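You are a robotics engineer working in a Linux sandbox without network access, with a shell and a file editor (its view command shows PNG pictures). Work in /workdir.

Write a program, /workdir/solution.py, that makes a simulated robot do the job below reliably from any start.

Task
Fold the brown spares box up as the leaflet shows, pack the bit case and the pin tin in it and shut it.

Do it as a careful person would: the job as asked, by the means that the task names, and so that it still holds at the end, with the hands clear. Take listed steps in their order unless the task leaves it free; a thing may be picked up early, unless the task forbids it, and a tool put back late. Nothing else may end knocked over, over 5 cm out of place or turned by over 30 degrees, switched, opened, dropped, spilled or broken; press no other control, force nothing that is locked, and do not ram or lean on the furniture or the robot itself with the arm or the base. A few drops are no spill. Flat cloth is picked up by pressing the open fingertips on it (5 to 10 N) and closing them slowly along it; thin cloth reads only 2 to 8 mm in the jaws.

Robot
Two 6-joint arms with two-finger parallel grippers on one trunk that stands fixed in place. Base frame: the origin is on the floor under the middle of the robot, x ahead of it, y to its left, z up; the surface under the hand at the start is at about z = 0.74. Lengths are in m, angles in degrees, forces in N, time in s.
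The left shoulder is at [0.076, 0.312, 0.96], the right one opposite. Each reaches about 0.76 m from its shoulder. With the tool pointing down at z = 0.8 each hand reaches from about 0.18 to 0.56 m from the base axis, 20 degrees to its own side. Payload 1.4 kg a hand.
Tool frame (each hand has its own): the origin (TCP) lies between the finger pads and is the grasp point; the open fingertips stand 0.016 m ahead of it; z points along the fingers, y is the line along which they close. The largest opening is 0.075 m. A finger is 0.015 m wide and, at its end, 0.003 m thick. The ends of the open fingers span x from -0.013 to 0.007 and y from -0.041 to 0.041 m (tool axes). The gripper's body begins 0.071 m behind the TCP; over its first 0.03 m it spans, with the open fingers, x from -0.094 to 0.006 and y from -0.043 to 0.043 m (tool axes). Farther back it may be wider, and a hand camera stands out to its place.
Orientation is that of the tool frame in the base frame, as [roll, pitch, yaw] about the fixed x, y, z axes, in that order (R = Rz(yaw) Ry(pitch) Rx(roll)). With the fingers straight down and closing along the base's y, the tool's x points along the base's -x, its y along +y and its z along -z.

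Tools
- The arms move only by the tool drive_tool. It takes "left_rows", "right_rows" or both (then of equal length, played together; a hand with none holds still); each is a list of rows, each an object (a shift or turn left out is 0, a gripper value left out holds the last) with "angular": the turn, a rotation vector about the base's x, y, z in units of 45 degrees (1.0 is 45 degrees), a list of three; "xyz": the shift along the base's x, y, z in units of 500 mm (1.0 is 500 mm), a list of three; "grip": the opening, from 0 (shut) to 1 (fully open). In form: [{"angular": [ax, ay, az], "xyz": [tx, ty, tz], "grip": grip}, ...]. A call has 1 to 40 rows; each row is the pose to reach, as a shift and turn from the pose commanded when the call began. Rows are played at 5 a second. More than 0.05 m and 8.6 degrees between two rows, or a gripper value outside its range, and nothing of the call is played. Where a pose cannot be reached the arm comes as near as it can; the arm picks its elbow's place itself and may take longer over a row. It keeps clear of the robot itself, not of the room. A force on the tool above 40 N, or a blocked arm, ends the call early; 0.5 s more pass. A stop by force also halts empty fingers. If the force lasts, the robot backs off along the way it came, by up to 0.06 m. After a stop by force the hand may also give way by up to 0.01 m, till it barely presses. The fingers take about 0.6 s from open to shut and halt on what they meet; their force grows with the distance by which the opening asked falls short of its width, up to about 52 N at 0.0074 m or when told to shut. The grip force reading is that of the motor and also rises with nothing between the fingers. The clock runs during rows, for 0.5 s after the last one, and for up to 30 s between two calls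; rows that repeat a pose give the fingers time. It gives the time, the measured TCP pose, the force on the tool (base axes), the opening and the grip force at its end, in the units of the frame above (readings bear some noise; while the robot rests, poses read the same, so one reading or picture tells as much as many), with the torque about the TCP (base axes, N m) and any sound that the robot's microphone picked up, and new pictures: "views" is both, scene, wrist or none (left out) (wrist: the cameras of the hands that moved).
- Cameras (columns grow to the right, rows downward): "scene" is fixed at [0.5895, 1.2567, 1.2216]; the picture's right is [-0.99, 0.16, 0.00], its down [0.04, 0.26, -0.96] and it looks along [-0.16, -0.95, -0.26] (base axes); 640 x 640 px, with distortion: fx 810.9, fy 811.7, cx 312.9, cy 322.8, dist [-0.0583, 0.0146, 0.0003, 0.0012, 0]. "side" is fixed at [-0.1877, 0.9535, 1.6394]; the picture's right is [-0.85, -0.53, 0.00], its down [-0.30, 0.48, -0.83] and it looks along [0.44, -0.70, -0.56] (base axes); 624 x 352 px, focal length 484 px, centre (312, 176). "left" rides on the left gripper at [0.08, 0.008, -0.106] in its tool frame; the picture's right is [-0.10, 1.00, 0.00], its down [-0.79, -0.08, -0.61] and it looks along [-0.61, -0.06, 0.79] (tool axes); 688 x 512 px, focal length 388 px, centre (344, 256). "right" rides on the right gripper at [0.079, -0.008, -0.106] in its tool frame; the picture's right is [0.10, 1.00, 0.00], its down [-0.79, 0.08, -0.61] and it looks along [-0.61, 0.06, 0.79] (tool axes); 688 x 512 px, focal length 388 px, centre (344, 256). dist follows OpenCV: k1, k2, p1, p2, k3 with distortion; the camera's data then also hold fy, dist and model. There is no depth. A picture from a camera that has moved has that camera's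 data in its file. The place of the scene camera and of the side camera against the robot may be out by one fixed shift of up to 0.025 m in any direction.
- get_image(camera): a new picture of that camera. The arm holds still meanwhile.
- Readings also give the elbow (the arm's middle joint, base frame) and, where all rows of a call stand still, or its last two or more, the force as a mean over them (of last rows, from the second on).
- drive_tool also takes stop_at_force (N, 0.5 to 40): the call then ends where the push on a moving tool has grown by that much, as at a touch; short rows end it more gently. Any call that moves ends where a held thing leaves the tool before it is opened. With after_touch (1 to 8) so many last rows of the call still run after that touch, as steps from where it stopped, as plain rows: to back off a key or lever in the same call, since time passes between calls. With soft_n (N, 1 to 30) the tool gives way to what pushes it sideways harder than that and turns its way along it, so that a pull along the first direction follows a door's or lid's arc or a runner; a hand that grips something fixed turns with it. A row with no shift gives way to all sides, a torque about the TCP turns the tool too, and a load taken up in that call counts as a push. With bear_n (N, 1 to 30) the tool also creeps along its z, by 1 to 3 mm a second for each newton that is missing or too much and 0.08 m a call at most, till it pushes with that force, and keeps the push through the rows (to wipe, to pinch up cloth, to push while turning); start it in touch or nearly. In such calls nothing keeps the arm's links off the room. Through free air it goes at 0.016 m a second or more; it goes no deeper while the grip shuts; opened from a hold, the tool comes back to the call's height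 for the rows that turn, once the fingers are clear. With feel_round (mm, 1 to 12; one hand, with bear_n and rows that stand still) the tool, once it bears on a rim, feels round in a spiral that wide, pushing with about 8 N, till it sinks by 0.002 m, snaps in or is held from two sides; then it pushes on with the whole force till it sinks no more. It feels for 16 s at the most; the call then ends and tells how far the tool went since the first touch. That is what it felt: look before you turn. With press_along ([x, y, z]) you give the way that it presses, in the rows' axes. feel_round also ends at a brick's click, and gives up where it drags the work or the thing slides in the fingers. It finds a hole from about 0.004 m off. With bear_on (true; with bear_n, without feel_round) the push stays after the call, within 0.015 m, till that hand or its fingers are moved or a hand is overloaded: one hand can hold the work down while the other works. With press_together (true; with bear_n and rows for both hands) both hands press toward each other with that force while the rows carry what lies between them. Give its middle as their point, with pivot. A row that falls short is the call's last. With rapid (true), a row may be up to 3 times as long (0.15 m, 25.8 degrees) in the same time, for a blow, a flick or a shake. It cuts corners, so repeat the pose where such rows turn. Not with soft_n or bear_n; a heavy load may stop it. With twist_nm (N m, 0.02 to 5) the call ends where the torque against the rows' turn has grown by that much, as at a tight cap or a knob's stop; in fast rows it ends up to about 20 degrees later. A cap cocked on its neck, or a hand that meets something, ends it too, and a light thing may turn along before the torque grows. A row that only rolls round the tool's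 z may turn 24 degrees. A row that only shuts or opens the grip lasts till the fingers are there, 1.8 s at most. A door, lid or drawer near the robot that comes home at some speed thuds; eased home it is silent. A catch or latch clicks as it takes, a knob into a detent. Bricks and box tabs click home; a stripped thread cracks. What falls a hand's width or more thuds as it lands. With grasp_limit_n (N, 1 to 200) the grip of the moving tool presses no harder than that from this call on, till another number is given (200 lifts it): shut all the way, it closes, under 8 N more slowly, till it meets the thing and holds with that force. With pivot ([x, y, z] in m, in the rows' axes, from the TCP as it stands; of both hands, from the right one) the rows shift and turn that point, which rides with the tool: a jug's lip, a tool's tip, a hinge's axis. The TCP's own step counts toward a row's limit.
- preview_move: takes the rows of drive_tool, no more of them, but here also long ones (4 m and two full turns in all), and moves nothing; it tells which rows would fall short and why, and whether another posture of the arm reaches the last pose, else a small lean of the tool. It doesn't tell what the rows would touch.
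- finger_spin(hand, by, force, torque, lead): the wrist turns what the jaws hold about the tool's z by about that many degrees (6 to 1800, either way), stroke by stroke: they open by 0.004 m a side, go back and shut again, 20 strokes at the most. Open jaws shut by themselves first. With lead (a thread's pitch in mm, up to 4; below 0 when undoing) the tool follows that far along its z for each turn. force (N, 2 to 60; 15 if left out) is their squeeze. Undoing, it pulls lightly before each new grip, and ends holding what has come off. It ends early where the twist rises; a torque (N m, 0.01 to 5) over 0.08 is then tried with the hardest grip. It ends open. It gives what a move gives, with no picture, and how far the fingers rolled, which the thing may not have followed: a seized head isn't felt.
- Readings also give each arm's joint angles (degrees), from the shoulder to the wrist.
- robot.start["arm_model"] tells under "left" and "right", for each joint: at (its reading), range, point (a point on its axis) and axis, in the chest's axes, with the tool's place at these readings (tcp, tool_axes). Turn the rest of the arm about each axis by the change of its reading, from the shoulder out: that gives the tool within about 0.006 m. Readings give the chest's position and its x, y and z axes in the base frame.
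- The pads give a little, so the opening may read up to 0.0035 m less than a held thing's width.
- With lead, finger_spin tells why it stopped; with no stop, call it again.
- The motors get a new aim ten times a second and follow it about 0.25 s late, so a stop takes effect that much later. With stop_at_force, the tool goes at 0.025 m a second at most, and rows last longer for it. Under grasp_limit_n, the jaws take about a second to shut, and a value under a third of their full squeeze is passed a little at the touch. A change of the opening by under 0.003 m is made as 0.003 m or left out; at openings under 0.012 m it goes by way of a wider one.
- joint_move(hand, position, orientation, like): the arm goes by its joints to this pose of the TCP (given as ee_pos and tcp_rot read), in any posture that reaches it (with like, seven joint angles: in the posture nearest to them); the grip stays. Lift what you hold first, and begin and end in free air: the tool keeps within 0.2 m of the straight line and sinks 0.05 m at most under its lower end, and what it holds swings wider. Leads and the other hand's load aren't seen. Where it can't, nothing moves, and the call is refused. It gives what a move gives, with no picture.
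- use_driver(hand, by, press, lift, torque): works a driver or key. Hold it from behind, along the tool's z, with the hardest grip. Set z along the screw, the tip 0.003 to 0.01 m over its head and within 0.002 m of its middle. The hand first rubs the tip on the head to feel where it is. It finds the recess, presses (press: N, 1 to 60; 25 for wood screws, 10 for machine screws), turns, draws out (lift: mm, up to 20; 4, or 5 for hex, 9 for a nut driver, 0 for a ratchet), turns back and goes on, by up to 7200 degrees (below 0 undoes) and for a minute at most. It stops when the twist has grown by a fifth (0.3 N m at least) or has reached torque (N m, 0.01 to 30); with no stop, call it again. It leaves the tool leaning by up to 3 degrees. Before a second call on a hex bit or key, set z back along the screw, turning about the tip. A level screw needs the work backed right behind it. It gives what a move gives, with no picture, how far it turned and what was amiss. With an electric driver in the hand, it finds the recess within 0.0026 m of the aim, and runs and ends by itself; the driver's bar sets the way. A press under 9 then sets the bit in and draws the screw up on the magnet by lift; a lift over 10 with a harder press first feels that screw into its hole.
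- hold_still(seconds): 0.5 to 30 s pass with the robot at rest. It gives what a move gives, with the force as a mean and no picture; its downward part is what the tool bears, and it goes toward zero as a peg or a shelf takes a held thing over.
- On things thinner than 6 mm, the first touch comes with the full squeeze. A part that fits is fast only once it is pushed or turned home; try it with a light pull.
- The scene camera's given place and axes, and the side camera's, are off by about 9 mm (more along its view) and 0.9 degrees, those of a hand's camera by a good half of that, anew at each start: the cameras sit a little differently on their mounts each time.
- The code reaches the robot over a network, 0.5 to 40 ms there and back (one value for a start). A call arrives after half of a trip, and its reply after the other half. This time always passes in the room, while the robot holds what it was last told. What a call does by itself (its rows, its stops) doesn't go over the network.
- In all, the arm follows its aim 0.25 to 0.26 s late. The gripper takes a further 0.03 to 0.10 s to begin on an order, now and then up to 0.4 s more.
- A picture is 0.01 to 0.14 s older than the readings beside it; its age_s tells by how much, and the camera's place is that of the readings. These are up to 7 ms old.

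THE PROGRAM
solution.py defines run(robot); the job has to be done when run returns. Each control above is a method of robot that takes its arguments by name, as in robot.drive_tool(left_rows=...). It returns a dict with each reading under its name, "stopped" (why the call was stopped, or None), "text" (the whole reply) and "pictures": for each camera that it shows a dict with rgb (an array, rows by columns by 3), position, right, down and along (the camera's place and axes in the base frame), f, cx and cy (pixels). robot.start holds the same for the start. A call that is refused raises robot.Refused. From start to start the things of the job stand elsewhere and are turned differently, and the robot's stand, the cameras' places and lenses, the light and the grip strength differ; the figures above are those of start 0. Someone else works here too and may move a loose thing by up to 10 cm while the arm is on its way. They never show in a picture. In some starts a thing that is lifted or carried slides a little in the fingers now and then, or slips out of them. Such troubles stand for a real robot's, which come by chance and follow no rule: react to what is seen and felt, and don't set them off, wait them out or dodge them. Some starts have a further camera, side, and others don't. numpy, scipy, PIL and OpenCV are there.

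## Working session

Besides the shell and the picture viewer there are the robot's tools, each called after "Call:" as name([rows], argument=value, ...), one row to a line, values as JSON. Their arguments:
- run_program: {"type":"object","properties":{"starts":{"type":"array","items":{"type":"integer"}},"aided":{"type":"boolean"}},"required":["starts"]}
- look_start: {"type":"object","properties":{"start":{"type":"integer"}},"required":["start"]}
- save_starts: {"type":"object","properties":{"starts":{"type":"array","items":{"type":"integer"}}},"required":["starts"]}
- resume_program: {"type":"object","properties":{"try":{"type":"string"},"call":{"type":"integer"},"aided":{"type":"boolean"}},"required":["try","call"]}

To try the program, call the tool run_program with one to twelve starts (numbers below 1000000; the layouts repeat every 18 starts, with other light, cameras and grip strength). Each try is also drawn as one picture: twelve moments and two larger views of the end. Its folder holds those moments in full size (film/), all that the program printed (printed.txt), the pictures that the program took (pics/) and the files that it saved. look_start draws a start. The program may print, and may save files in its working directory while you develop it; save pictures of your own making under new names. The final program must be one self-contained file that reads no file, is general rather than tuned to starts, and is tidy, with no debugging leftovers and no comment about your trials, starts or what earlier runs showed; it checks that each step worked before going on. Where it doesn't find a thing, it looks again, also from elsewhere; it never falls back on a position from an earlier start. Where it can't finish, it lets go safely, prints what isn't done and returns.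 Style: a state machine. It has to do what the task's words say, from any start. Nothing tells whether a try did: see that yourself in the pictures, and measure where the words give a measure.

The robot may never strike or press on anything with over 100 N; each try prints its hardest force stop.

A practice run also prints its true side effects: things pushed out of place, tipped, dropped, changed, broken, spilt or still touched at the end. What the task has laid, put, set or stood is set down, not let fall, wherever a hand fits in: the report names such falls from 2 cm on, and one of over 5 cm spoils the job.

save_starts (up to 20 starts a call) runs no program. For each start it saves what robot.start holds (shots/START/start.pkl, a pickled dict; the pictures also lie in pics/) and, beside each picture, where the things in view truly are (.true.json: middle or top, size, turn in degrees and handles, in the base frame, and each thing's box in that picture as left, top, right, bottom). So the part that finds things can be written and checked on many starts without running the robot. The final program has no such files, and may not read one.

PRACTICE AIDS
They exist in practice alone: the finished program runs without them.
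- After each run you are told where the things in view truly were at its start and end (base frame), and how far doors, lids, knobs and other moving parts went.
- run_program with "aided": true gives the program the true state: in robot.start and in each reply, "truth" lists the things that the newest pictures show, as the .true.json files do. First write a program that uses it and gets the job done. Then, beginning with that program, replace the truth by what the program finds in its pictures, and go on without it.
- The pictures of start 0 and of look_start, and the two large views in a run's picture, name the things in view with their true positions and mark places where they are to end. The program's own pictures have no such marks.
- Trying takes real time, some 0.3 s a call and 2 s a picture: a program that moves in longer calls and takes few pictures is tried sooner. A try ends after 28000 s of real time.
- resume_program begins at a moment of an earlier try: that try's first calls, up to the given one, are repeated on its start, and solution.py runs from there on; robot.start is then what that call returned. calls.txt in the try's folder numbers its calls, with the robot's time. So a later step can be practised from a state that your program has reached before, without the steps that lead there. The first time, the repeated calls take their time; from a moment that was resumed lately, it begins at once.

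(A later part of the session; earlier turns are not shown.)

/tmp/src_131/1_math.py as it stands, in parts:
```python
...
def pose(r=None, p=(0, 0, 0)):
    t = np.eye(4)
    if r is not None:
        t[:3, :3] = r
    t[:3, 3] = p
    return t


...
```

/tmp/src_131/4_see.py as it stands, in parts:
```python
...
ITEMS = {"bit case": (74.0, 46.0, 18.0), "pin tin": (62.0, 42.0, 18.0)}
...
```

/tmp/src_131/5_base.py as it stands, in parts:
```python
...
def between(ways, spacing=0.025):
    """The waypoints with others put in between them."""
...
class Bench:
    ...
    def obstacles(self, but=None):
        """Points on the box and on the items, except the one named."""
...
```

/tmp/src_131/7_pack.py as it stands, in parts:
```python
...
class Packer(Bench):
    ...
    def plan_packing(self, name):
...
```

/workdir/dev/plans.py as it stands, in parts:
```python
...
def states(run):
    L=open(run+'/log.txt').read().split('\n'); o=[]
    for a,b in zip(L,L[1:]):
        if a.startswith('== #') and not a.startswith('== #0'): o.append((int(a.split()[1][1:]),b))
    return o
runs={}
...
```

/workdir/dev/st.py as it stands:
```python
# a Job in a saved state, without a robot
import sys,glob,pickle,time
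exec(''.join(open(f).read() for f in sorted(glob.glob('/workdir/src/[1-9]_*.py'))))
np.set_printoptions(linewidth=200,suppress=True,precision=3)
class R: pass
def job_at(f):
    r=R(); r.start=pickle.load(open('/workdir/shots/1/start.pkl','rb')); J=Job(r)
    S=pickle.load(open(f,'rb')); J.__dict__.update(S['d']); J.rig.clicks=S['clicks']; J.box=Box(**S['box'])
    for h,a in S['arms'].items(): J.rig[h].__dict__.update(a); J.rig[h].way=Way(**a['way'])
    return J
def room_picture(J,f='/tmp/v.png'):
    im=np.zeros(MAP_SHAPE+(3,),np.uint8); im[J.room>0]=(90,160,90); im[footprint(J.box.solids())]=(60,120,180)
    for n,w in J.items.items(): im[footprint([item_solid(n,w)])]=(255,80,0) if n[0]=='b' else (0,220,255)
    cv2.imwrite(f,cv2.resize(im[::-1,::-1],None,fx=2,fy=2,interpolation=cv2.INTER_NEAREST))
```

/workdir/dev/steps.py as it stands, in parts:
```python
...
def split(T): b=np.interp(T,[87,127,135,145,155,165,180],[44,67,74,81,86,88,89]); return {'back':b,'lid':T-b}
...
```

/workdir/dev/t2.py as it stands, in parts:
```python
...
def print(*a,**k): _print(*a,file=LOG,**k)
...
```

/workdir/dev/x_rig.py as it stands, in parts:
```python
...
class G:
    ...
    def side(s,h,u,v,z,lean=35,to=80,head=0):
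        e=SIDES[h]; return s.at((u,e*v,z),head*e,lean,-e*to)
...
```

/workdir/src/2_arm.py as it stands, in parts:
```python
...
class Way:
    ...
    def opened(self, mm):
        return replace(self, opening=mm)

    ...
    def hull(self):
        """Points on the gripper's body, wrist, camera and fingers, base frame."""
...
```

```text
truly, at the start (base frame, m): brown spares box middle [0.336, 0.039, 0.741], turned -94.0 degrees; bit case middle [0.237, -0.151, 0.749], turned 40.0 degrees; brown spares box inside top [0.338, 0.039, 0.743], turned -94.0 degrees; pin tin middle [0.475, 0.345, 0.749], turned -90.0 degrees; brown spares box right front ear middle [0.243, -0.067, 0.741], turned to -0.0 degrees (shut 90.0, open 0.0); brown spares box right side middle [0.328, -0.074, 0.741], turned to 0.0 degrees (shut 90.0, open 0.0); brown spares box front wall middle [0.253, 0.046, 0.741], turned to -0.0 degrees (shut 90.0, open 0.0); brown spares box wall top middle [0.229, 0.048, 0.741], turned to -0.0 degrees (shut 90.0, open 0.0); brown spares box inner wall middle [0.204, 0.05, 0.741], turned to 0.0 degrees (shut 90.0, open 0.0); brown spares box right back ear middle [0.41, -0.08, 0.741], turned to 0.0 degrees (shut 90.0, open 0.0); brown spares box back wall middle [0.419, 0.033, 0.741], turned to -0.0 degrees (shut 90.0, open 0.0); brown spares box right lid wing middle [0.492, -0.076, 0.741], turned to 0.0 degrees (shut 90.0, open 0.0); brown spares box left front ear middle [0.26, 0.159, 0.741], turned to -0.0 degrees (shut 90.0, open 0.0); brown spares box left side middle [0.345, 0.152, 0.741], turned to 0.0 degrees (shut 90.0, open 0.0); brown spares box lid middle [0.497, 0.027, 0.741], turned to -0.0 degrees (shut 90.0, open 0.0); brown spares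 box left back ear middle [0.428, 0.145, 0.741], turned to 0.0 degrees (shut 90.0, open 0.0)
truly, at the end (base frame, m): brown spares box middle [0.336, 0.111, 0.741], turned -83.0 degrees; bit case middle [0.342, 0.077, 0.752], turned 9.0 degrees; brown spares box inside top [0.338, 0.111, 0.743], turned -83.0 degrees; pin tin middle [0.331, 0.149, 0.752], turned -174.0 degrees; brown spares box left side middle [0.325, 0.202, 0.763], turned to 89.6 degrees (shut 90.0, open 0.0); brown spares box left lid wing middle [0.33, 0.197, 0.766], turned to 94.0 degrees (shut 90.0, open 0.0); brown spares box left front ear middle [0.27, 0.168, 0.763], turned to 89.5 degrees (shut 90.0, open 0.0); box leaflet middle [0.499, -0.348, 0.873], turned -88.0 degrees; brown spares box wall top middle [0.278, 0.104, 0.785], turned to 78.0 degrees (shut 90.0, open 0.0); brown spares box left back ear middle [0.386, 0.185, 0.763], turned to 89.4 degrees (shut 90.0, open 0.0); brown spares box lid middle [0.343, 0.112, 0.782], turned to 95.1 degrees (shut 90.0, open 0.0); brown spares box inner wall middle [0.282, 0.104, 0.765], turned to 100.8 degrees (shut 90.0, open 0.0); brown spares box front wall middle [0.275, 0.103, 0.763], turned to 89.5 degrees (shut 90.0, open 0.0); brown spares box lid flap middle [0.286, 0.105, 0.762], turned to 84.6 degrees (shut 90.0, open 0.0); brown spares box back wall middle [0.398, 0.119, 0.763], turned to 87.8 degrees (shut 90.0, open 0.0); brown spares box right front ear middle [0.286, 0.04, 0.763], turned to 89.6 degrees (shut 90.0, open 0.0)
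truly, parts that move: brown spares box right front ear turns from 90 (shut) to 0 (open) degrees: -0 at the start, -5 to 152.1 on the way, 89.6 at the end; brown spares box right side turns from 90 (shut) to 0 (open) degrees: 0 at the start, 0 to 136.8 on the way, 89.6 at the end; brown spares box front wall turns from 90 (shut) to 0 (open) degrees: -0 at the start, -0 to 91.3 on the way, 89.5 at the end; brown spares box wall top turns from 90 (shut) to 0 (open) degrees: -0 at the start, -0 to 84.5 on the way, 78 at the end; brown spares box inner wall turns from 90 (shut) to 0 (open) degrees: 0 at the start, 0 to 109 on the way, 100.8 at the end; brown spares box right back ear turns from 90 (shut) to 0 (open) degrees: 0 at the start, -4.9 to 163 on the way, 90.4 at the end; brown spares box back wall turns from 90 (shut) to 0 (open) degrees: -0 at the start, -0.9 to 90.6 on the way, 87.8 at the end; brown spares box right lid wing turns from 90 (shut) to 0 (open) degrees: 0 at the start, -0.4 to 172 on the way, 93.8 at the end
find the blank
put the box in place
move the pin tin out of the way
feel the base
lift the left side
fold the left side up
lift the right side
fold the right side up
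fold the left ears in
fold the right ears in
fold the front up
roll the front over until its tabs click
put the box in place
fold the back up
crease the lid
fold the left wing in
fold the right wing in
fold the flap in
pack the bit case
pack the bit case
pack the pin tin
shut the lid
The box is folded, packed and shut.

start 245: the program ran to its end; ended at 883 s after 420 calls; force stops 1, the hardest at 40 N; side effects: none; picture: runs/131_start245/film.png
truly, at the start (base frame, m): brown spares box middle [0.457, 0.059, 0.741], turned 163.0 degrees; bit case middle [0.609, -0.18, 0.749], turned 4.0 degrees; brown spares box inside top [0.456, 0.057, 0.743], turned 163.0 degrees; pin tin middle [0.635, 0.152, 0.749], turned 112.0 degrees; brown spares box right side middle [0.349, 0.092, 0.741], turned to 0.0 degrees (shut 90.0, open 0.0); brown spares box right front ear middle [0.375, 0.174, 0.741], turned to -0.0 degrees (shut 90.0, open 0.0); brown spares box right back ear middle [0.325, 0.013, 0.741], turned to 0.0 degrees (shut 90.0, open 0.0); brown spares box front wall middle [0.482, 0.138, 0.741], turned to -0.0 degrees (shut 90.0, open 0.0); brown spares box wall top middle [0.489, 0.162, 0.741], turned to -0.0 degrees (shut 90.0, open 0.0); brown spares box right lid wing middle [0.31, -0.067, 0.741], turned to 0.0 degrees (shut 90.0, open 0.0); brown spares box back wall middle [0.432, -0.021, 0.741], turned to -0.0 degrees (shut 90.0, open 0.0); brown spares box inner wall middle [0.496, 0.185, 0.741], turned to 0.0 degrees (shut 90.0, open 0.0); brown spares box lid middle [0.409, -0.095, 0.741], turned to -0.0 degrees (shut 90.0, open 0.0); brown spares box left side middle [0.565, 0.025, 0.741], turned to 0.0 degrees (shut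 90.0, open 0.0); brown spares box left front ear middle [0.59, 0.106, 0.741], turned to -0.0 degrees (shut 90.0, open 0.0); box leaflet middle [0.626, -0.468, 0.873], turned -93.0 degrees
truly, at the end (base frame, m): brown spares box middle [0.325, 0.109, 0.741], turned -83.0 degrees; brown spares box inside top [0.327, 0.11, 0.743], turned -83.0 degrees; pin tin middle [0.319, 0.145, 0.752], turned 7.0 degrees; brown spares box left side middle [0.314, 0.2, 0.763], turned to 89.9 degrees (shut 90.0, open 0.0); brown spares box left lid wing middle [0.319, 0.195, 0.767], turned to 93.5 degrees (shut 90.0, open 0.0); brown spares box left front ear middle [0.259, 0.166, 0.763], turned to 89.6 degrees (shut 90.0, open 0.0); brown spares box wall top middle [0.267, 0.102, 0.785], turned to 77.3 degrees (shut 90.0, open 0.0); brown spares box left back ear middle [0.375, 0.183, 0.763], turned to 89.3 degrees (shut 90.0, open 0.0); brown spares box lid middle [0.332, 0.11, 0.783], turned to 94.5 degrees (shut 90.0, open 0.0); brown spares box inner wall middle [0.271, 0.102, 0.765], turned to 101.5 degrees (shut 90.0, open 0.0); brown spares box lid flap middle [0.275, 0.103, 0.764], turned to 85.0 degrees (shut 90.0, open 0.0); brown spares box front wall middle [0.264, 0.101, 0.763], turned to 89.5 degrees (shut 90.0, open 0.0); brown spares box back wall middle [0.387, 0.117, 0.763], turned to 87.2 degrees (shut 90.0, open 0.0); brown spares box right front ear middle [0.276, 0.038, 0.763], turned to 89.6 degrees (shut 90.0, open 0.0); brown spares box right lid wing middle [0.341, 0.025, 0.767], turned to 94.1 degrees (shut 90.0, open 0.0); brown spares box right side middle [0.337, 0.018, 0.763], turned to 89.5 degrees (shut 90.0, open 0.0)
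truly, parts that move: brown spares box right side turns from 90 (shut) to 0 (open) degrees: 0 at the start, -0.1 to 136.7 on the way, 89.5 at the end; brown spares box right front ear turns from 90 (shut) to 0 (open) degrees: -0 at the start, -4.8 to 154.4 on the way, 89.6 at the end; brown spares box right back ear turns from 90 (shut) to 0 (open) degrees: 0 at the start, -4.8 to 162.8 on the way, 89.3 at the end; brown spares box front wall turns from 90 (shut) to 0 (open) degrees: -0 at the start, -0.1 to 91.1 on the way, 89.5 at the end; brown spares box wall top turns from 90 (shut) to 0 (open) degrees: -0 at the start, -0.1 to 84.2 on the way, 77.3 at the end; brown spares box right lid wing turns from 90 (shut) to 0 (open) degrees: 0 at the start, 0 to 172 on the way, 94.1 at the end; brown spares box back wall turns from 90 (shut) to 0 (open) degrees: -0 at the start, -0.6 to 90.4 on the way, 87.2 at the end; brown spares box inner wall turns from 90 (shut) to 0 (open) degrees: 0 at the start, 0 to 111.5 on the way, 101.5 at the end
find the blank
put the box in place
put the box in place
put the box in place
  trouble: stopped in row 18 (right hand): the force on the tool passed its limit at 40 N (the readings are from after the stop); the commanded pose is now the measured one
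move the pin tin out of the way
put the box in place
put the box in place
feel the base
lift the left side
fold the left side up
lift the right side
fold the right side up
fold the left ears in
fold the right ears in
fold the front up
roll the front over until its tabs click
put the box in place
fold the back up
crease the lid
fold the left wing in
fold the right wing in
fold the flap in
pack the bit case
pack the pin tin
shut the lid
The box is folded, packed and shut.

start 180: the program ran to its end; ended at 837 s after 404 calls; force stops 0; side effects: none; picture: runs/131_start180/film.png
truly, at the start (base frame, m): brown spares box middle [0.333, 0.03, 0.741], turned -121.0 degrees; bit case middle [0.669, -0.234, 0.749], turned -85.0 degrees; brown spares box inside top [0.334, 0.029, 0.743], turned -121.0 degrees; pin tin middle [0.52, 0.149, 0.749], turned 22.0 degrees; brown spares box left front ear middle [0.317, 0.171, 0.741], turned to -0.0 degrees (shut 90.0, open 0.0); brown spares box left side middle [0.391, 0.128, 0.741], turned to 0.0 degrees (shut 90.0, open 0.0); brown spares box front wall middle [0.261, 0.073, 0.741], turned to -0.0 degrees (shut 90.0, open 0.0); brown spares box left back ear middle [0.462, 0.085, 0.741], turned to 0.0 degrees (shut 90.0, open 0.0); brown spares box wall top middle [0.24, 0.085, 0.741], turned to -0.0 degrees (shut 90.0, open 0.0); brown spares box inner wall middle [0.219, 0.098, 0.741], turned to 0.0 degrees (shut 90.0, open 0.0); brown spares box back wall middle [0.405, -0.012, 0.741], turned to -0.0 degrees (shut 90.0, open 0.0); brown spares box left lid wing middle [0.526, 0.035, 0.741], turned to 0.0 degrees (shut 90.0, open 0.0); brown spares box right front ear middle [0.202, -0.023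, 0.741], turned to -0.0 degrees (shut 90.0, open 0.0); brown spares box right side middle [0.275, -0.067, 0.741], turned to 0.0 degrees (shut 90.0, open 0.0); brown spares box lid middle [0.472, -0.052, 0.741], turned to -0.0 degrees (shut 90.0, open 0.0); brown spares box right back ear middle [0.347, -0.109, 0.741], turned to 0.0 degrees (shut 90.0, open 0.0)
truly, at the end (base frame, m): brown spares box middle [0.348, 0.106, 0.741], turned -84.0 degrees; brown spares box inside top [0.35, 0.106, 0.743], turned -84.0 degrees; pin tin middle [0.345, 0.142, 0.752], turned 5.0 degrees; brown spares box left side middle [0.339, 0.196, 0.763], turned to 90.4 degrees (shut 90.0, open 0.0); brown spares box left lid wing middle [0.344, 0.191, 0.766], turned to 94.8 degrees (shut 90.0, open 0.0); brown spares box left front ear middle [0.284, 0.163, 0.763], turned to 89.6 degrees (shut 90.0, open 0.0); brown spares box wall top middle [0.29, 0.099, 0.785], turned to 76.9 degrees (shut 90.0, open 0.0); brown spares box left back ear middle [0.4, 0.178, 0.763], turned to 89.4 degrees (shut 90.0, open 0.0); brown spares box lid middle [0.355, 0.106, 0.782], turned to 95.0 degrees (shut 90.0, open 0.0); brown spares box inner wall middle [0.294, 0.1, 0.765], turned to 101.9 degrees (shut 90.0, open 0.0); brown spares box front wall middle [0.287, 0.099, 0.763], turned to 89.5 degrees (shut 90.0, open 0.0); brown spares box lid flap middle [0.298, 0.1, 0.763], turned to 84.5 degrees (shut 90.0, open 0.0); brown spares box back wall middle [0.411, 0.112, 0.763], turned to 87.3 degrees (shut 90.0, open 0.0); brown spares box right side middle [0.358, 0.014, 0.763], turned to 89.6 degrees (shut 90.0, open 0.0)
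truly, parts that move: brown spares box left front ear turns from 90 (shut) to 0 (open) degrees: -0 at the start, -2.7 to 150.5 on the way, 89.6 at the end; brown spares box left side turns from 90 (shut) to 0 (open) degrees: 0 at the start, -0.1 to 135.7 on the way, 90.4 at the end; brown spares box front wall turns from 90 (shut) to 0 (open) degrees: -0 at the start, -0 to 91.4 on the way, 89.5 at the end; brown spares box left back ear turns from 90 (shut) to 0 (open) degrees: 0 at the start, -2.7 to 161.2 on the way, 89.4 at the end; brown spares box wall top turns from 90 (shut) to 0 (open) degrees: -0 at the start, -0 to 81.2 on the way, 76.9 at the end; brown spares box inner wall turns from 90 (shut) to 0 (open) degrees: 0 at the start, 0 to 110.7 on the way, 101.9 at the end; brown spares box back wall turns from 90 (shut) to 0 (open) degrees: -0 at the start, -0.7 to 90.4 on the way, 87.3 at the end; brown spares box left lid wing turns from 90 (shut) to 0 (open) degrees: 0 at the start, -1.2 to 172 on the way, 94.8 at the end
find the blank
move the pin tin out of the way
put the box in place
put the box in place
feel the base
lift the left side
fold the left side up
lift the right side
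fold the right side up
fold the left ears in
fold the right ears in
fold the front up
roll the front over until its tabs click
put the box in place
fold the back up
crease the lid
fold the left wing in
fold the right wing in
fold the flap in
pack the bit case
pack the bit case
pack the pin tin
shut the lid
The box is folded, packed and shut.

start 184: the program ran to its end; ended at 841 s after 400 calls; force stops 0; side effects: none; picture: runs/131_start184/film.png
truly, at the start (base frame, m): brown spares box middle [0.465, -0.073, 0.741], turned -85.0 degrees; bit case middle [0.621, -0.22, 0.749], turned -168.0 degrees; brown spares box inside top [0.466, -0.073, 0.743], turned -85.0 degrees; pin tin middle [0.529, 0.251, 0.749], turned -38.0 degrees; brown spares box left front ear middle [0.37, 0.031, 0.741], turned to -0.0 degrees (shut 90.0, open 0.0); brown spares box left side middle [0.454, 0.039, 0.741], turned to 0.0 degrees (shut 90.0, open 0.0); brown spares box inner wall middle [0.333, -0.085, 0.741], turned to 0.0 degrees (shut 90.0, open 0.0); brown spares box wall top middle [0.357, -0.083, 0.741], turned to -0.0 degrees (shut 90.0, open 0.0); brown spares box front wall middle [0.382, -0.081, 0.741], turned to -0.0 degrees (shut 90.0, open 0.0); brown spares box left back ear middle [0.537, 0.046, 0.741], turned to 0.0 degrees (shut 90.0, open 0.0); box leaflet middle [0.626, -0.512, 0.873], turned -91.0 degrees; brown spares box back wall middle [0.548, -0.066, 0.741], turned to -0.0 degrees (shut 90.0, open 0.0); brown spares box right front ear middle [0.39, -0.194, 0.741], turned to -0.0 degrees (shut 90.0, open 0.0); brown spares box left lid wing middle [0.619, 0.044, 0.741], turned to 0.0 degrees (shut 90.0, open 0.0);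 brown spares box right side middle [0.475, -0.186, 0.741], turned to 0.0 degrees (shut 90.0, open 0.0); brown spares box lid middle [0.625, -0.059, 0.741], turned to -0.0 degrees (shut 90.0, open 0.0)
truly, at the end (base frame, m): brown spares box middle [0.34, 0.104, 0.741], turned -83.0 degrees; bit case middle [0.349, 0.071, 0.752], turned -172.0 degrees; brown spares box inside top [0.342, 0.105, 0.743], turned -83.0 degrees; pin tin middle [0.334, 0.141, 0.752], turned 6.0 degrees; brown spares box left side middle [0.33, 0.196, 0.763], turned to 89.5 degrees (shut 90.0, open 0.0); brown spares box left lid wing middle [0.335, 0.19, 0.766], turned to 95.5 degrees (shut 90.0, open 0.0); brown spares box left front ear middle [0.275, 0.162, 0.763], turned to 89.5 degrees (shut 90.0, open 0.0); brown spares box wall top middle [0.282, 0.098, 0.785], turned to 78.7 degrees (shut 90.0, open 0.0); brown spares box left back ear middle [0.39, 0.178, 0.763], turned to 89.4 degrees (shut 90.0, open 0.0); brown spares box lid middle [0.347, 0.105, 0.782], turned to 94.4 degrees (shut 90.0, open 0.0); brown spares box inner wall middle [0.286, 0.098, 0.765], turned to 100.2 degrees (shut 90.0, open 0.0); brown spares box front wall middle [0.279, 0.097, 0.763], turned to 89.4 degrees (shut 90.0, open 0.0); brown spares box lid flap middle [0.29, 0.099, 0.763], turned to 85.3 degrees (shut 90.0, open 0.0); brown spares box back wall middle [0.402, 0.112, 0.763], turned to 88.0 degrees (shut 90.0, open 0.0); brown spares box right lid wing middle [0.355, 0.02, 0.766], turned to 93.5 degrees (shut 90.0, open 0.0); brown spares box right back ear middle [0.406, 0.044, 0.763], turned to 90.7 degrees (shut 90.0, open 0.0)
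truly, parts that move: brown spares box left front ear turns from 90 (shut) to 0 (open) degrees: -0 at the start, -2.7 to 147.6 on the way, 89.5 at the end; brown spares box left side turns from 90 (shut) to 0 (open) degrees: 0 at the start, -0.2 to 135.7 on the way, 89.5 at the end; brown spares box inner wall turns from 90 (shut) to 0 (open) degrees: 0 at the start, 0 to 109.4 on the way, 100.2 at the end; brown spares box wall top turns from 90 (shut) to 0 (open) degrees: -0 at the start, -0 to 88.3 on the way, 78.7 at the end; brown spares box front wall turns from 90 (shut) to 0 (open) degrees: -0 at the start, -0 to 91.1 on the way, 89.4 at the end; brown spares box left back ear turns from 90 (shut) to 0 (open) degrees: 0 at the start, -2.6 to 161.3 on the way, 89.4 at the end; brown spares box back wall turns from 90 (shut) to 0 (open) degrees: -0 at the start, -0.6 to 90.6 on the way, 88 at the end; brown spares box right front ear turns from 90 (shut) to 0 (open) degrees: -0 at the start, -4.4 to 156.8 on the way, 89.5 at the end
find the blank
move the bit case out of the way
move the pin tin out of the way
put the box in place
put the box in place
feel the base
lift the left side
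fold the left side up
lift the right side
fold the right side up
fold the left ears in
fold the right ears in
fold the front up
roll the front over until its tabs click
put the box in place
fold the back up
crease the lid
fold the left wing in
fold the right wing in
fold the flap in
pack the bit case
pack the pin tin
shut the lid
The box is folded, packed and shut.

start 186: the program ran to its end; ended at 831 s after 395 calls; force stops 0; side effects: none; picture: runs/131_start186/film.png
truly, at the start (base frame, m): brown spares box middle [0.332, -0.014, 0.741], turned -87.0 degrees; bit case middle [0.641, -0.097, 0.749], turned -43.0 degrees; brown spares box inside top [0.334, -0.014, 0.743], turned -87.0 degrees; pin tin middle [0.457, 0.258, 0.749], turned -36.0 degrees; brown spares box left side middle [0.327, 0.099, 0.741], turned to 0.0 degrees (shut 90.0, open 0.0); brown spares box left back ear middle [0.409, 0.102, 0.741], turned to 0.0 degrees (shut 90.0, open 0.0); brown spares box left front ear middle [0.242, 0.095, 0.741], turned to -0.0 degrees (shut 90.0, open 0.0); brown spares box left lid wing middle [0.491, 0.096, 0.741], turned to 0.0 degrees (shut 90.0, open 0.0); brown spares box back wall middle [0.415, -0.01, 0.741], turned to -0.0 degrees (shut 90.0, open 0.0); brown spares box front wall middle [0.249, -0.018, 0.741], turned to -0.0 degrees (shut 90.0, open 0.0); brown spares box wall top middle [0.224, -0.019, 0.741], turned to -0.0 degrees (shut 90.0, open 0.0); brown spares box lid middle [0.493, -0.007, 0.741], turned to -0.0 degrees (shut 90.0, open 0.0); brown spares box inner wall middle [0.2, -0.02, 0.741], turned to 0.0 degrees (shut 90.0, open 0.0); box leaflet middle [0.559, -0.41, 0.873], turned -100.0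 degrees; brown spares box lid flap middle [0.567, -0.004, 0.741], turned to 0.0 degrees (shut 90.0, open 0.0); brown spares box right side middle [0.337, -0.127, 0.741], turned to 0.0 degrees (shut 90.0, open 0.0)
truly, at the end (base frame, m): brown spares box middle [0.335, 0.103, 0.741], turned -83.0 degrees; bit case middle [0.337, 0.066, 0.752], turned -173.0 degrees; brown spares box inside top [0.337, 0.103, 0.743], turned -83.0 degrees; pin tin middle [0.331, 0.139, 0.752], turned 7.0 degrees; brown spares box left lid wing middle [0.33, 0.188, 0.767], turned to 96.1 degrees (shut 90.0, open 0.0); brown spares box left side middle [0.324, 0.193, 0.763], turned to 90.9 degrees (shut 90.0, open 0.0); brown spares box left front ear middle [0.27, 0.159, 0.763], turned to 89.6 degrees (shut 90.0, open 0.0); brown spares box wall top middle [0.277, 0.096, 0.785], turned to 77.3 degrees (shut 90.0, open 0.0); brown spares box left back ear middle [0.385, 0.176, 0.763], turned to 89.4 degrees (shut 90.0, open 0.0); brown spares box lid middle [0.342, 0.103, 0.783], turned to 94.3 degrees (shut 90.0, open 0.0); brown spares box inner wall middle [0.281, 0.096, 0.765], turned to 101.5 degrees (shut 90.0, open 0.0); brown spares box lid flap middle [0.285, 0.097, 0.764], turned to 85.3 degrees (shut 90.0, open 0.0); brown spares box front wall middle [0.274, 0.095, 0.763], turned to 89.5 degrees (shut 90.0, open 0.0); brown spares box back wall middle [0.397, 0.11, 0.763], turned to 87.2 degrees (shut 90.0, open 0.0); box leaflet middle [0.559, -0.41, 0.873], turned -100.0 degrees; brown spares box right front ear middle [0.285, 0.032, 0.763], turned to 89.6 degrees (shut 90.0, open 0.0)
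truly, parts that move: brown spares box left side turns from 90 (shut) to 0 (open) degrees: 0 at the start, -0.1 to 135.9 on the way, 90.9 at the end; brown spares box left back ear turns from 90 (shut) to 0 (open) degrees: 0 at the start, -3.2 to 162 on the way, 89.4 at the end; brown spares box left front ear turns from 90 (shut) to 0 (open) degrees: -0 at the start, -3.2 to 150.8 on the way, 89.6 at the end; brown spares box left lid wing turns from 90 (shut) to 0 (open) degrees: 0 at the start, -0.2 to 172 on the way, 96.1 at the end; brown spares box back wall turns from 90 (shut) to 0 (open) degrees: -0 at the start, -0.6 to 90.6 on the way, 87.2 at the end; brown spares box front wall turns from 90 (shut) to 0 (open) degrees: -0 at the start, -0 to 91.3 on the way, 89.5 at the end; brown spares box wall top turns from 90 (shut) to 0 (open) degrees: -0 at the start, -0 to 86.9 on the way, 77.3 at the end; brown spares box lid turns from 90 (shut) to 0 (open) degrees: -0 at the start, -0.1 to 94.3 on the way, 94.3 at the end
find the blank
move the pin tin out of the way
put the box in place
feel the base
lift the left side
fold the left side up
lift the right side
fold the right side up
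fold the left ears in
fold the right ears in
fold the front up
roll the front over until its tabs click
put the box in place
fold the back up
crease the lid
fold the left wing in
fold the right wing in
fold the flap in
pack the bit case
pack the bit case
pack the pin tin
shut the lid
The box is folded, packed and shut.
```

```bash
cd /workdir && python3 - <<'E'
import cv2,numpy as np,glob
ims=[]
for s in (245,180,210):
    fs=sorted(glob.glob(f'runs/131_start{s}/pics/*.png'))
    for f in (fs[-5],fs[-4],fs[-2],fs[-1]):
        im=cv2.resize(cv2.imread(f),None,fx=0.6,fy=0.6); cv2.putText(im,f'{s} '+f.split('/')[-1][:-4],(2,14),0,0.5,(0,0,255),1); ims.append(im)
cv2.imwrite('/tmp/v.png',np.vstack([np.hstack(ims[i:i+4]) for i in range(0,12,4)]))
fs=sorted(glob.glob('runs/131_start210/pics/*.png'))[-32:-8]
ims=[]
for f in fs:
    im=cv2.resize(cv2.imread(f),None,fx=0.42,fy=0.42); cv2.putText(im,f.split('/')[-1][:-4],(2,14),0,0.5,(0,0,255),1); ims.append(im)
cv2.imwrite('/tmp/v2.png',np.vstack([np.hstack(ims[i:i+6]) for i in range(0,24,6)]))
E
grep -n joint_move runs/131_start210/calls.txt | tr '\n' ';'; echo;  grep -n joint_move runs/131_start214/calls.txt | tr '\n' ';'; echo; grep -n joint_move runs/131_start245/calls.txt | tr '\n' ';'
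```

```text
348:348 750.4 s joint_move;351:351 757.1 s joint_move;353:353 759.2 s joint_move;
76:76 106.1 s joint_move;79:79 110.0 s joint_move;
79:79 119.6 s joint_move;82:82 123.5 s joint_move;
```

View /tmp/v.png

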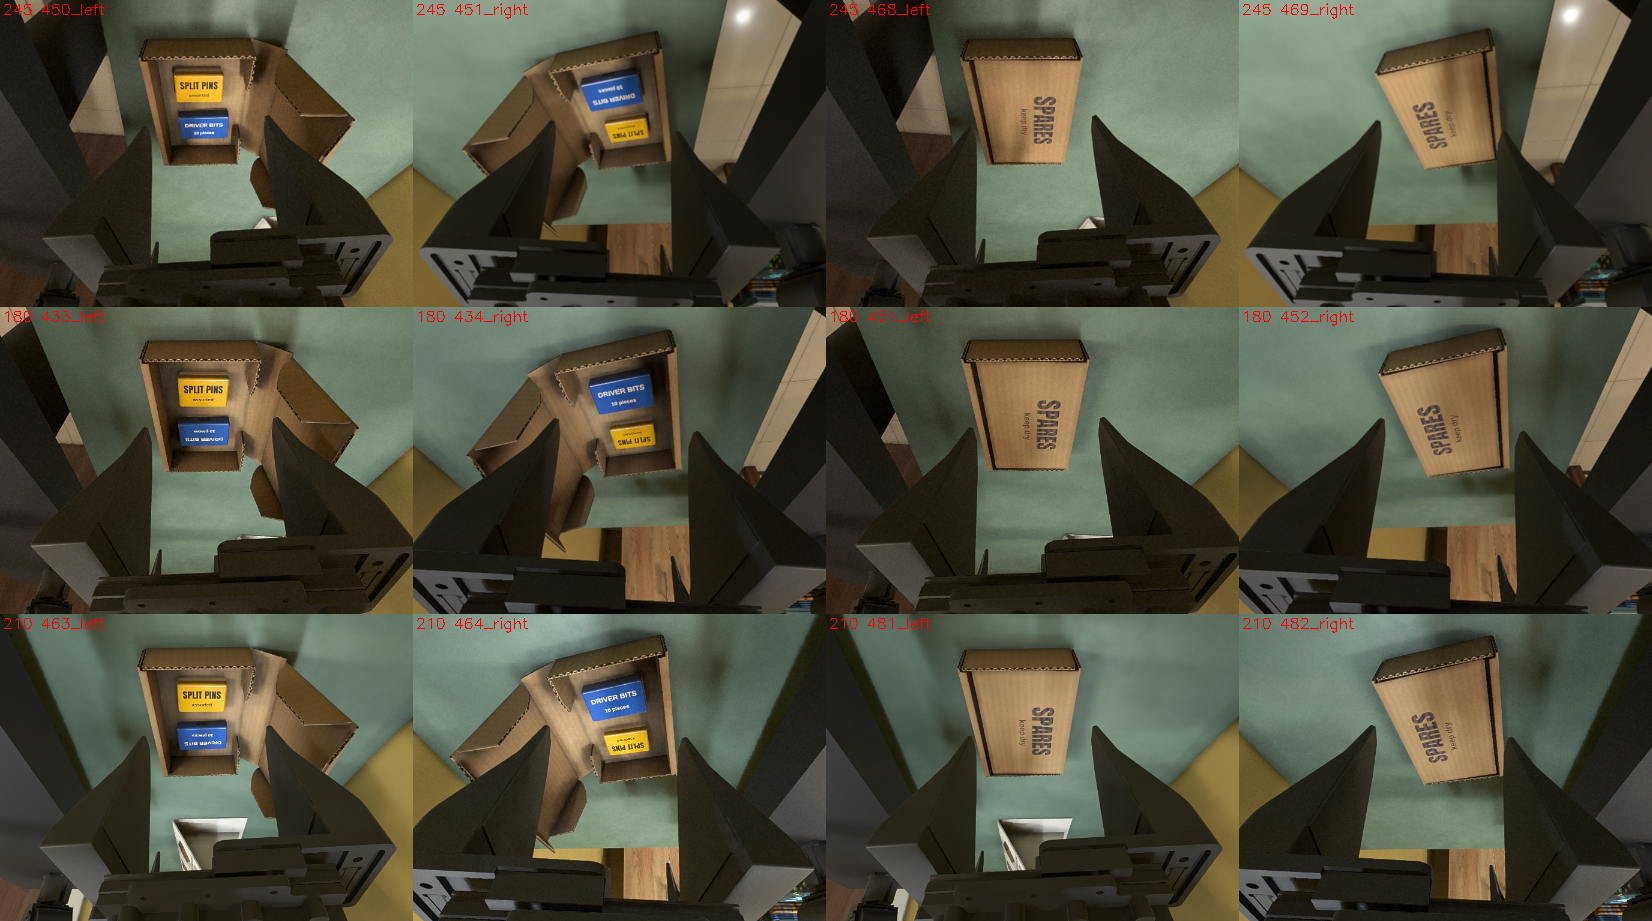

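View /tmp/v2.png

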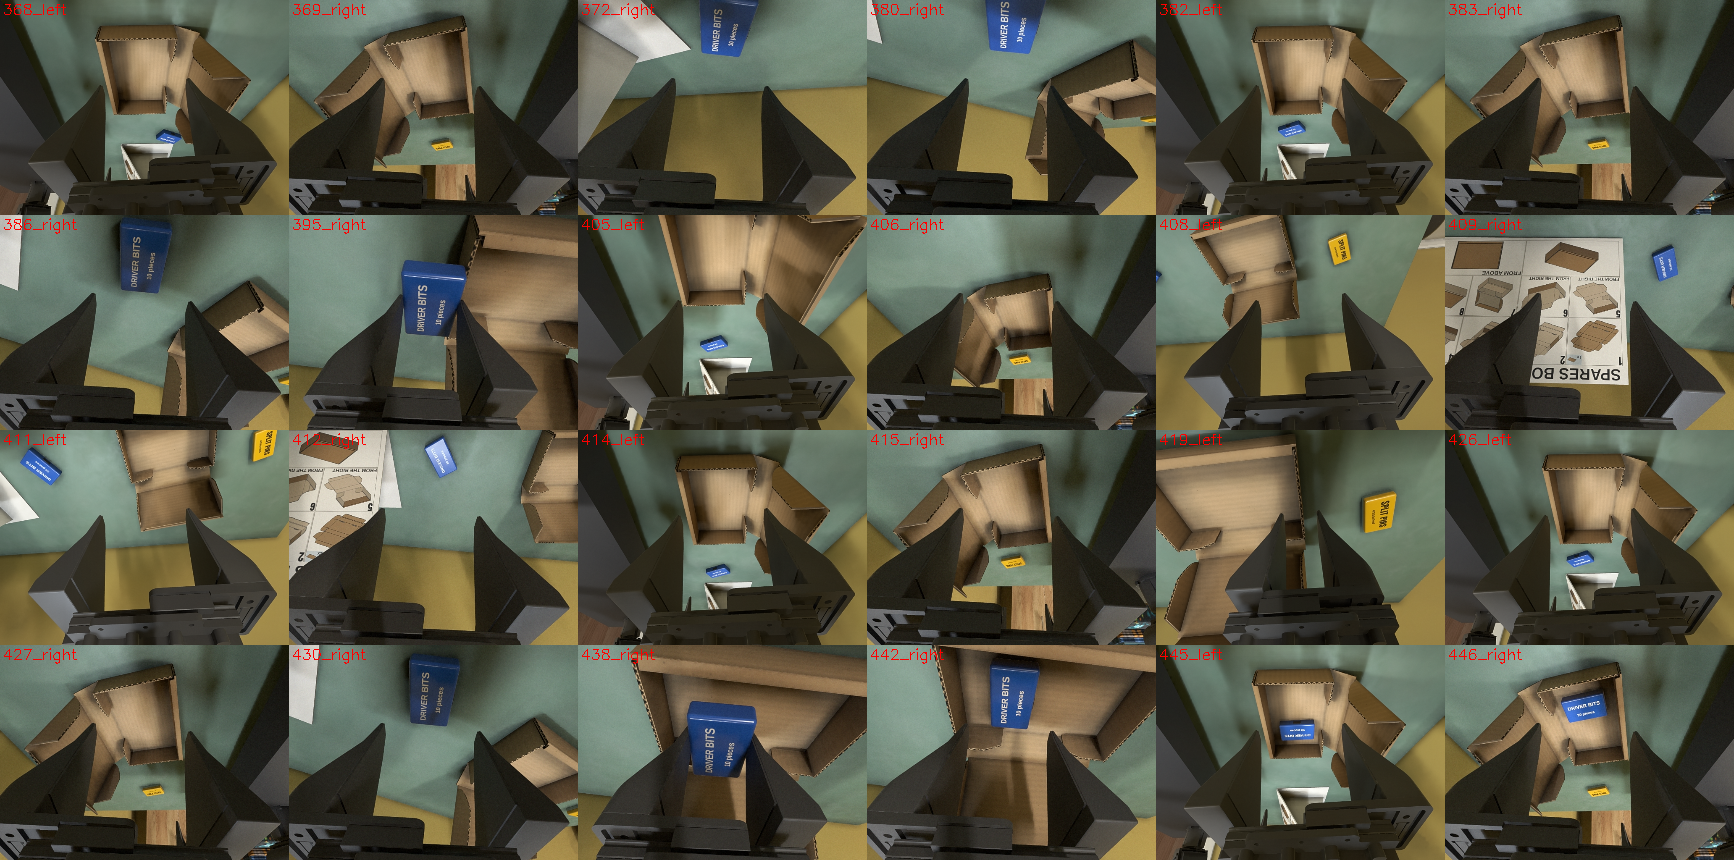

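```bash
cd /workdir && ls runs/129_start223/pics | grep png | tail -36 | tr '\n' ' '; sed -n 338,356p runs/131_start210/calls.txt | tr '\n' ';'; grep -n joint_move runs/129_start223/calls.txt | tr '\n' ';'; cat runs/129_start223/printed.txt | tail -12; for n in 386 395 438; do cat runs/131_start210/pics/${n}_right.json; echo; done; python3 - <<'E'
import cv2,numpy as np,glob
ims=[cv2.imread(f'/workdir/runs/131_start210/pics/{n}.png') for n in ('386_right','395_right','382_left','405_left')]
cv2.imwrite('/tmp/v.png',np.vstack([np.hstack(ims[:2]),np.hstack(ims[2:])]))
E
sed -n 1,120p src/3_box.py | grep -n "=" | head -24
```

```text
290_right.png 307_left.png 308_right.png 310_right.png 335_left.png 336_right.png 339_right.png 356_left.png 357_right.png 359_right.png 374_left.png 375_right.png 378_right.png 386_right.png 388_left.png 389_right.png 393_right.png 401_right.png 405_right.png 407_left.png 408_right.png 411_left.png 419_left.png 430_left.png 431_right.png 434_left.png 441_left.png 442_right.png 446_left.png 454_left.png 458_left.png 460_left.png 461_right.png 463_left.png 478_left.png 479_right.png 338 738.2 s drive_tool;339 738.2 s get_image;340 739.6 s drive_tool;341 740.7 s drive_tool;342 743.6 s drive_tool;343 745.1 s drive_tool;344 746.6 s drive_tool;345 747.8 s drive_tool;346 749.5 s drive_tool;347 749.6 s get_image;348 750.4 s joint_move;349 753.4 s drive_tool;350 756.4 s drive_tool;351 757.1 s joint_move;352 758.5 s drive_tool;353 759.2 s joint_move;354 760.8 s drive_tool;355 762.7 s drive_tool;356 766.5 s drive_tool;373:373 778.8 s joint_move;376:376 786.0 s joint_move;379:379 789.9 s joint_move;crease the lid
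fold the left wing in
fold the right wing in
fold the flap in
pack the bit case
pack the bit case
pack the pin tin
  trouble: stopped in row 11 (left hand): the force on the tool changed by as much as was asked; the commanded pose now lies on the row's line, as far along as the tool got
put the box in place
pack the pin tin
shut the lid
The box is folded, packed and shut.
{"position": [0.2626, -0.1703, 0.9056], "right": [-0.6525, 0.7577, 0.012], "down": [0.4323, 0.3592, 0.8271], "along": [0.6225, 0.5449, -0.5618], "f": 387.7, "cx": 344.0, "cy": 256.0, "age_s": 0.026}
{"position": [0.2175, 0.0515, 0.8929], "right": [-0.2345, 0.9714, 0.0384], "down": [0.5954, 0.1123, 0.7956], "along": [0.7685, 0.2094, -0.6046], "f": 387.7, "cx": 344.0, "cy": 256.0, "age_s": 0.047}
{"position": [0.2208, 0.0592, 0.8936], "right": [-0.2358, 0.9711, 0.0389], "down": [0.5919, 0.1117, 0.7982], "along": [0.7708, 0.2113, -0.6011], "f": 387.7, "cx": 344.0, "cy": 256.0, "age_s": 0.026}
4:CARD = 3.0
5:FOLD, WALL, SIDE_FOLD, LID_FOLD, WING_FOLD, FLAP_FOLD = 61.5, 43.0, 91.5, 104.5, 87.0, 218.0
6:EAR_FOLD, INNER_FOLD = 58.2, -111.3
7:ROLLED = {"front": 88, "top": 85, "inner": 95}   # the front's creases while its tabs hold, ...
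8:SPRUNG = {"front": 52, "top": 46, "inner": 62}   # ... and once they have let go
17:    panels = {
37:            panels[side + name] = (parent, (u0, e * v0), axis, [(u, e * v) for u, v in outline])
45:def rim(outline, spacing=4.0):
47:    points, directions = [], []
49:        length = np.linalg.norm(b - a)
56:PANELS = blank()
57:CORNERS = {name: both_faces(panel[3]) for name, panel in PANELS.items()}
58:RIMS = {name: rim(panel[3]) for name, panel in PANELS.items()}
63:    return [] if name == "base" else lineage(PANELS[name][0]) + [name]
67:    _, point, axis, _ = PANELS[name]
71:@dataclass(frozen=True)
75:    angles: dict = field(default_factory=lambda: dict.fromkeys(PANELS, 0.0))
81:        return replace(self, pose=where)
84:        return replace(self, angles={**self.angles, **angles})
86:    def local(self, name, angles=None):
88:        angles, motion = {**self.angles, **(angles or {})}, np.eye(4)
90:            motion = motion @ crease(link, angles[link])
93:    def on(self, name, point, angles=None):
95:        motion = self.local(name, angles)
```

View /tmp/v.png

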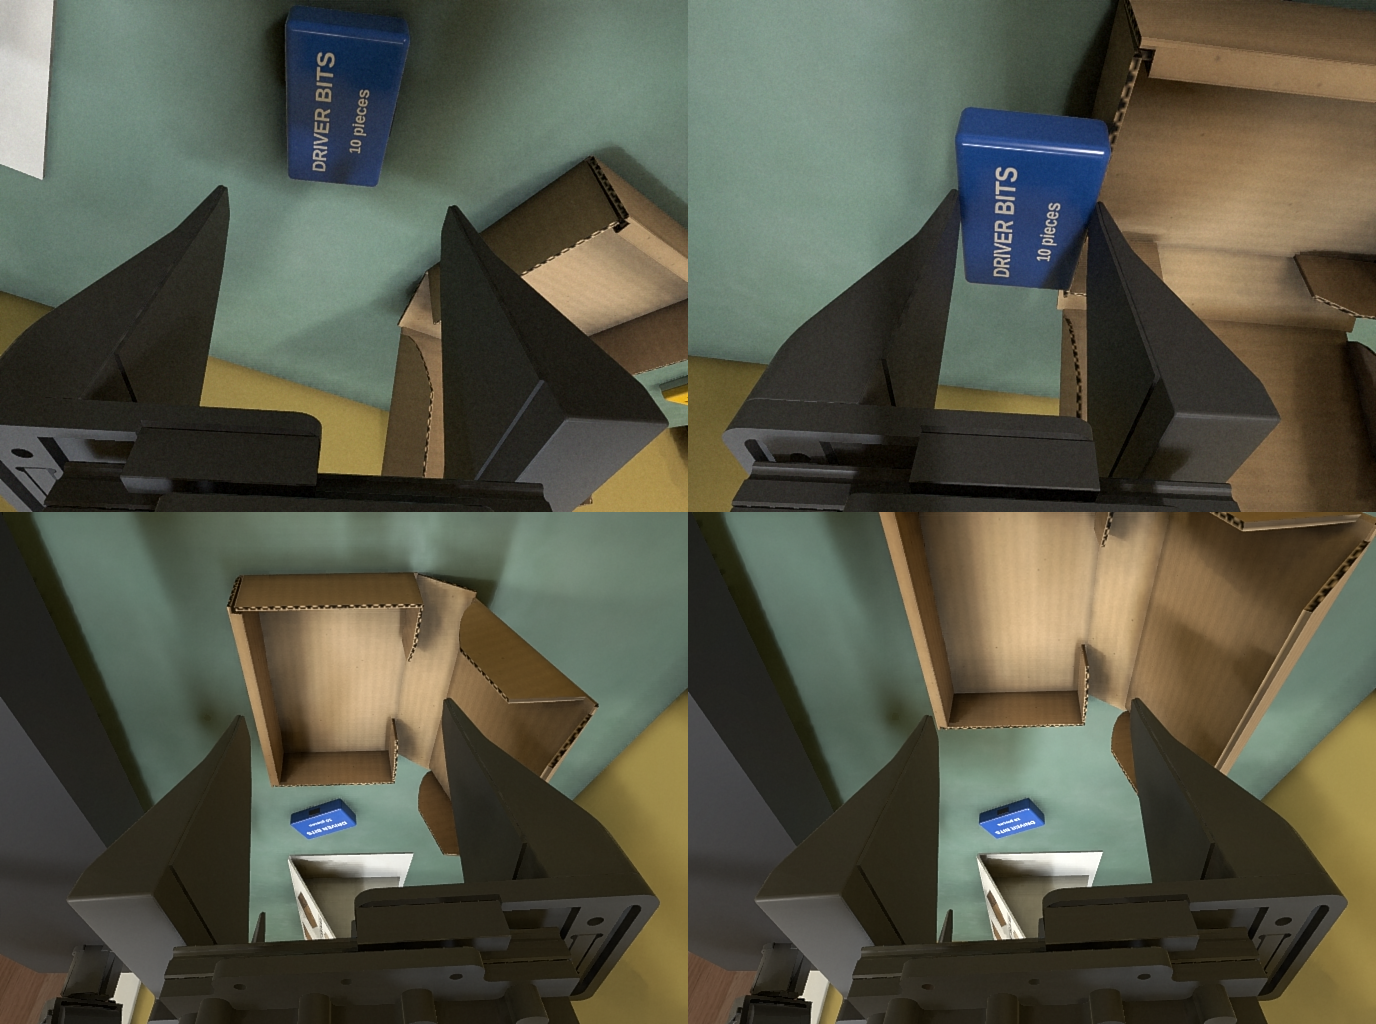

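```bash
cd /workdir && python3 - <<'E'
import cv2,numpy as np,glob
ims=[cv2.imread(f'/workdir/runs/{n}.png') for n in ('129_start223/pics/419_left','129_start223/pics/454_left','131_start210/pics/395_right','131_start210/pics/438_right')]
cv2.imwrite('/tmp/v.png',cv2.resize(np.vstack([np.hstack(ims[:2]),np.hstack(ims[2:])]),None,fx=.8,fy=.8))
E
cat > dev/high.py <<'E'
src=open('/workdir/dev/plans.py').read().split('def one(k)')[0]
exec(src)
def one(k):
    global HIGH
    r=runs[k]; st=states(r); out=[]
    for n,x in st:
        if not x.startswith('pack'): continue
        name=x[9:].strip(); o=[]
        for HIGH in (53,62,68,74):
            J=job_at(f'{r}/state{n}.pkl')
            if name not in J.items: continue
            try: side,ways,skill=J.plan_packing(name)
            except Trouble: o.append('FAIL'); continue
            if not isinstance(skill,partial): o.append('park'); continue
            avoid=J.obstacles(name); d=min(avoid.query(w.opened(ITEMS[name][1]).hull()[:-96])[0].min() for w in between(ways[-4:],0.005))
            d2=min(avoid.query(w.opened(ITEMS[name][1]).hull())[0].min() for w in between(ways[-4:-2],0.005))
            o.append(f'{side[0]}{np.degrees(np.arccos(-ways[-1].pose[2,2])):.0f}/{d*1e3:.0f}/{d2*1e3:.0f}')
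        out.append(name[0]+' '+' '.join(o))
    return f'{k} '+' | '.join(out)+'\n'
if __name__=='__main__':
    with Pool(2) as p:
        for l in p.imap(one,sorted(runs)): print(l,end='',flush=True)
E
export OMP_NUM_THREADS=1 OPENBLAS_NUM_THREADS=1; timeout 300 python3 dev/high.py; grep -h -B6 "passed its limit" runs/12[4-8]*/log.txt | cut -c1-170 | head -40
```

```text
0 b park park park park | b r15/15/12 r15/15/21 r15/15/27 r15/15/33 | p l15/16/12 l15/16/21 l15/16/27 l15/16/33
1 b r15/17/12 r15/17/21 r15/17/27 r15/17/33 | p l15/17/12 l15/17/21 l15/17/27 l15/17/33
2 b r15/22/12 r15/22/21 r15/22/27 r15/22/33 | p l15/21/12 l15/21/21 l15/21/27 l15/21/32
3 b r15/22/12 r15/22/21 r15/22/27 r15/22/33 | p l15/22/12 l15/22/21 l15/22/27 l15/22/33
4 b r15/17/12 r15/17/21 r15/17/27 r15/17/33 | p l15/17/12 l15/17/21 l15/17/26 l15/17/32
5 b r15/25/12 r15/25/21 r15/25/27 r15/25/33 | p l15/25/12 l15/25/21 l15/25/27 l15/25/33
6 b park park park park | b r15/18/12 r15/18/21 r15/18/27 r15/18/33 | p l15/18/12 l15/18/21 l15/18/27 l15/18/33
7 b park park park park | b r15/14/12 r15/14/21 r15/14/27 r15/14/33 | p l15/14/12 l15/14/21 l15/14/27 l15/14/33
8 b r15/18/12 r15/18/21 r15/18/27 r15/18/33 | p l7/3/12 l7/3/16 l7/3/18 l7/3/22
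9 b r15/16/12 r15/16/21 r15/16/27 r15/16/33 | p l15/17/12 l15/17/21 l15/17/27 l15/17/33
10 b r15/12/12 r15/12/21 r15/12/27 r15/12/31 | p l15/10/12 l15/10/21 l15/10/27 l15/10/31
11 b r22/32/12 r22/32/21 r22/32/27 r22/32/33 | p l15/17/12 l15/17/21 l15/17/27 l15/17/33
12 b park park park park | b r15/22/12 r15/22/21 r15/22/27 r15/22/33 | p l15/24/12 l15/24/21 l15/24/27 l15/24/32
13 b r15/19/12 r15/19/21 r15/19/27 r15/19/33 | p l15/20/12 l15/20/21 l15/20/27 l15/20/33
14 b park park park park | b r15/17/12 r15/17/21 r15/17/27 r15/17/33 | p l15/16/12 l15/16/21 l15/16/26 l15/16/32
15 b park park park park | b r15/17/12 r15/17/21 r15/17/27 r15/17/33 | p l15/17/12 l15/17/21 l15/17/27 l15/17/33
16 b park park park park | b r15/15/12 r15/15/21 r15/15/27 r15/15/33 | p l15/15/12 l15/15/21 l15/15/27 l15/15/33
17 b r15/16/12 r15/16/21 r15/16/27 r15/16/33 | p l15/16/12 l15/16/21 l15/16/27 l15/16/32
  #163 t=317 saw [386.8  90.6] -1.8 box[1 -2 -0] rs=17/14 
== #163 t=317 real=377 bc [ 616. -190.] err[2.2 0.4] 1 pt [355.1 402.8] err[11.  -0.6] 1
fold the right side up
  #164 r [   0.  -132.6   66.4] F[0 0 0] w0.0/39 l [-0.8 -4.8 79.7] F[0 1 1] w0.0/41  box[1 -2 -0]
  #166 r [   2.8 -150.3   25.5] F[0 1 1] w0.0/39 l [-1.  -4.7 21.2] F[ 1 -1  0] w0.0/41  box[1 -2 -0]
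  #167 r [   1.1 -139.5    6.7] F[-1 -3  4] w0.0/40 l [-1.4 -3.   7.7] F[-1  1 24] w0.0/40  box[1 -2 -0]
  #168 >> stopped in row 3 (right hand): the force on the tool passed its limit at 40 N (the readings are from after the stop); the commanded pose is now the measured one
  #168 r [   2.7 -134.7   11. ] F[1 0 0] w0.0/0 rs=16 box[2 3 -1]
  trouble: stopped in row 3 (right hand): the force on the tool passed its limit at 40 N (the readings are from after the stop); the commanded pose is now the measured on
--
  #413 r [ -1.2 -38.   77. ] F[2 2 0] w65.6/0  box[1 -0 -1]
   refine 393 0.76
  #417 t=877 saw [340.9 103.6] 6.5 box[2 2 -0]  
== #417 t=877 real=1108 bc [348.   63.9] err[-1.2 -3.5] -1 pt [359.2 401. ] err[ 7.7 -3.8] -1
pack the pin tin
  #419 l [ 53.5 294.3  76.1] F[0 0 1] w71.8/0  box[2 2 -0]
  #421 >> stopped in row 5 (left hand): the force on the tool passed its limit at 40 N (the readings are from after the stop); the commanded pose is now the measured one 
  #421 l [ 47.3 285.7   7. ] F[0 0 0] w71.8/0  box[2 2 -0]
  trouble: stopped in row 5 (left hand): the force on the tool passed its limit at 40 N (the readings are from after the stop); the commanded pose is now the measured one
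--
   refine 484 0.76
  #84 t=129 saw [386.5  90.8] -59.8 box[2 0 -0]  
== #84 t=129 real=185 bc [ 617.8 -187.1] err[3.8 3.3] 1 pt [645.4 148.3] err[ 7.  -2.3] 0
put the box in place
  #85 l [48.5 76.  63.7] F[-2 -1  1] w0.0/41 r [201.  -71.8  61.3] F[0 0 0] w0.0/36  box[2 0 -0]
  #87 l [48.7 75.7 15.8] F[-2 -2  0] w0.0/40 r [201.5 -70.9  15.1] F[0 0 0] w0.0/36  box[2 0 -0]
  #88 >> stopped in row 18 (right hand): the force on the tool passed its limit at 40 N (the readings are from after the stop); the commanded pose is now the measured one
  #88 l [24.7 91.1 10.7] F[0 0 0] w0.0/40 r [201.  -23.4   9.1] F[ 0 -3  0] w0.0/0  box[-6 6 11]
  trouble: stopped in row 18 (right hand): the force on the tool passed its limit at 40 N (the readings are from after the stop); the commanded pose is now the measured o
```

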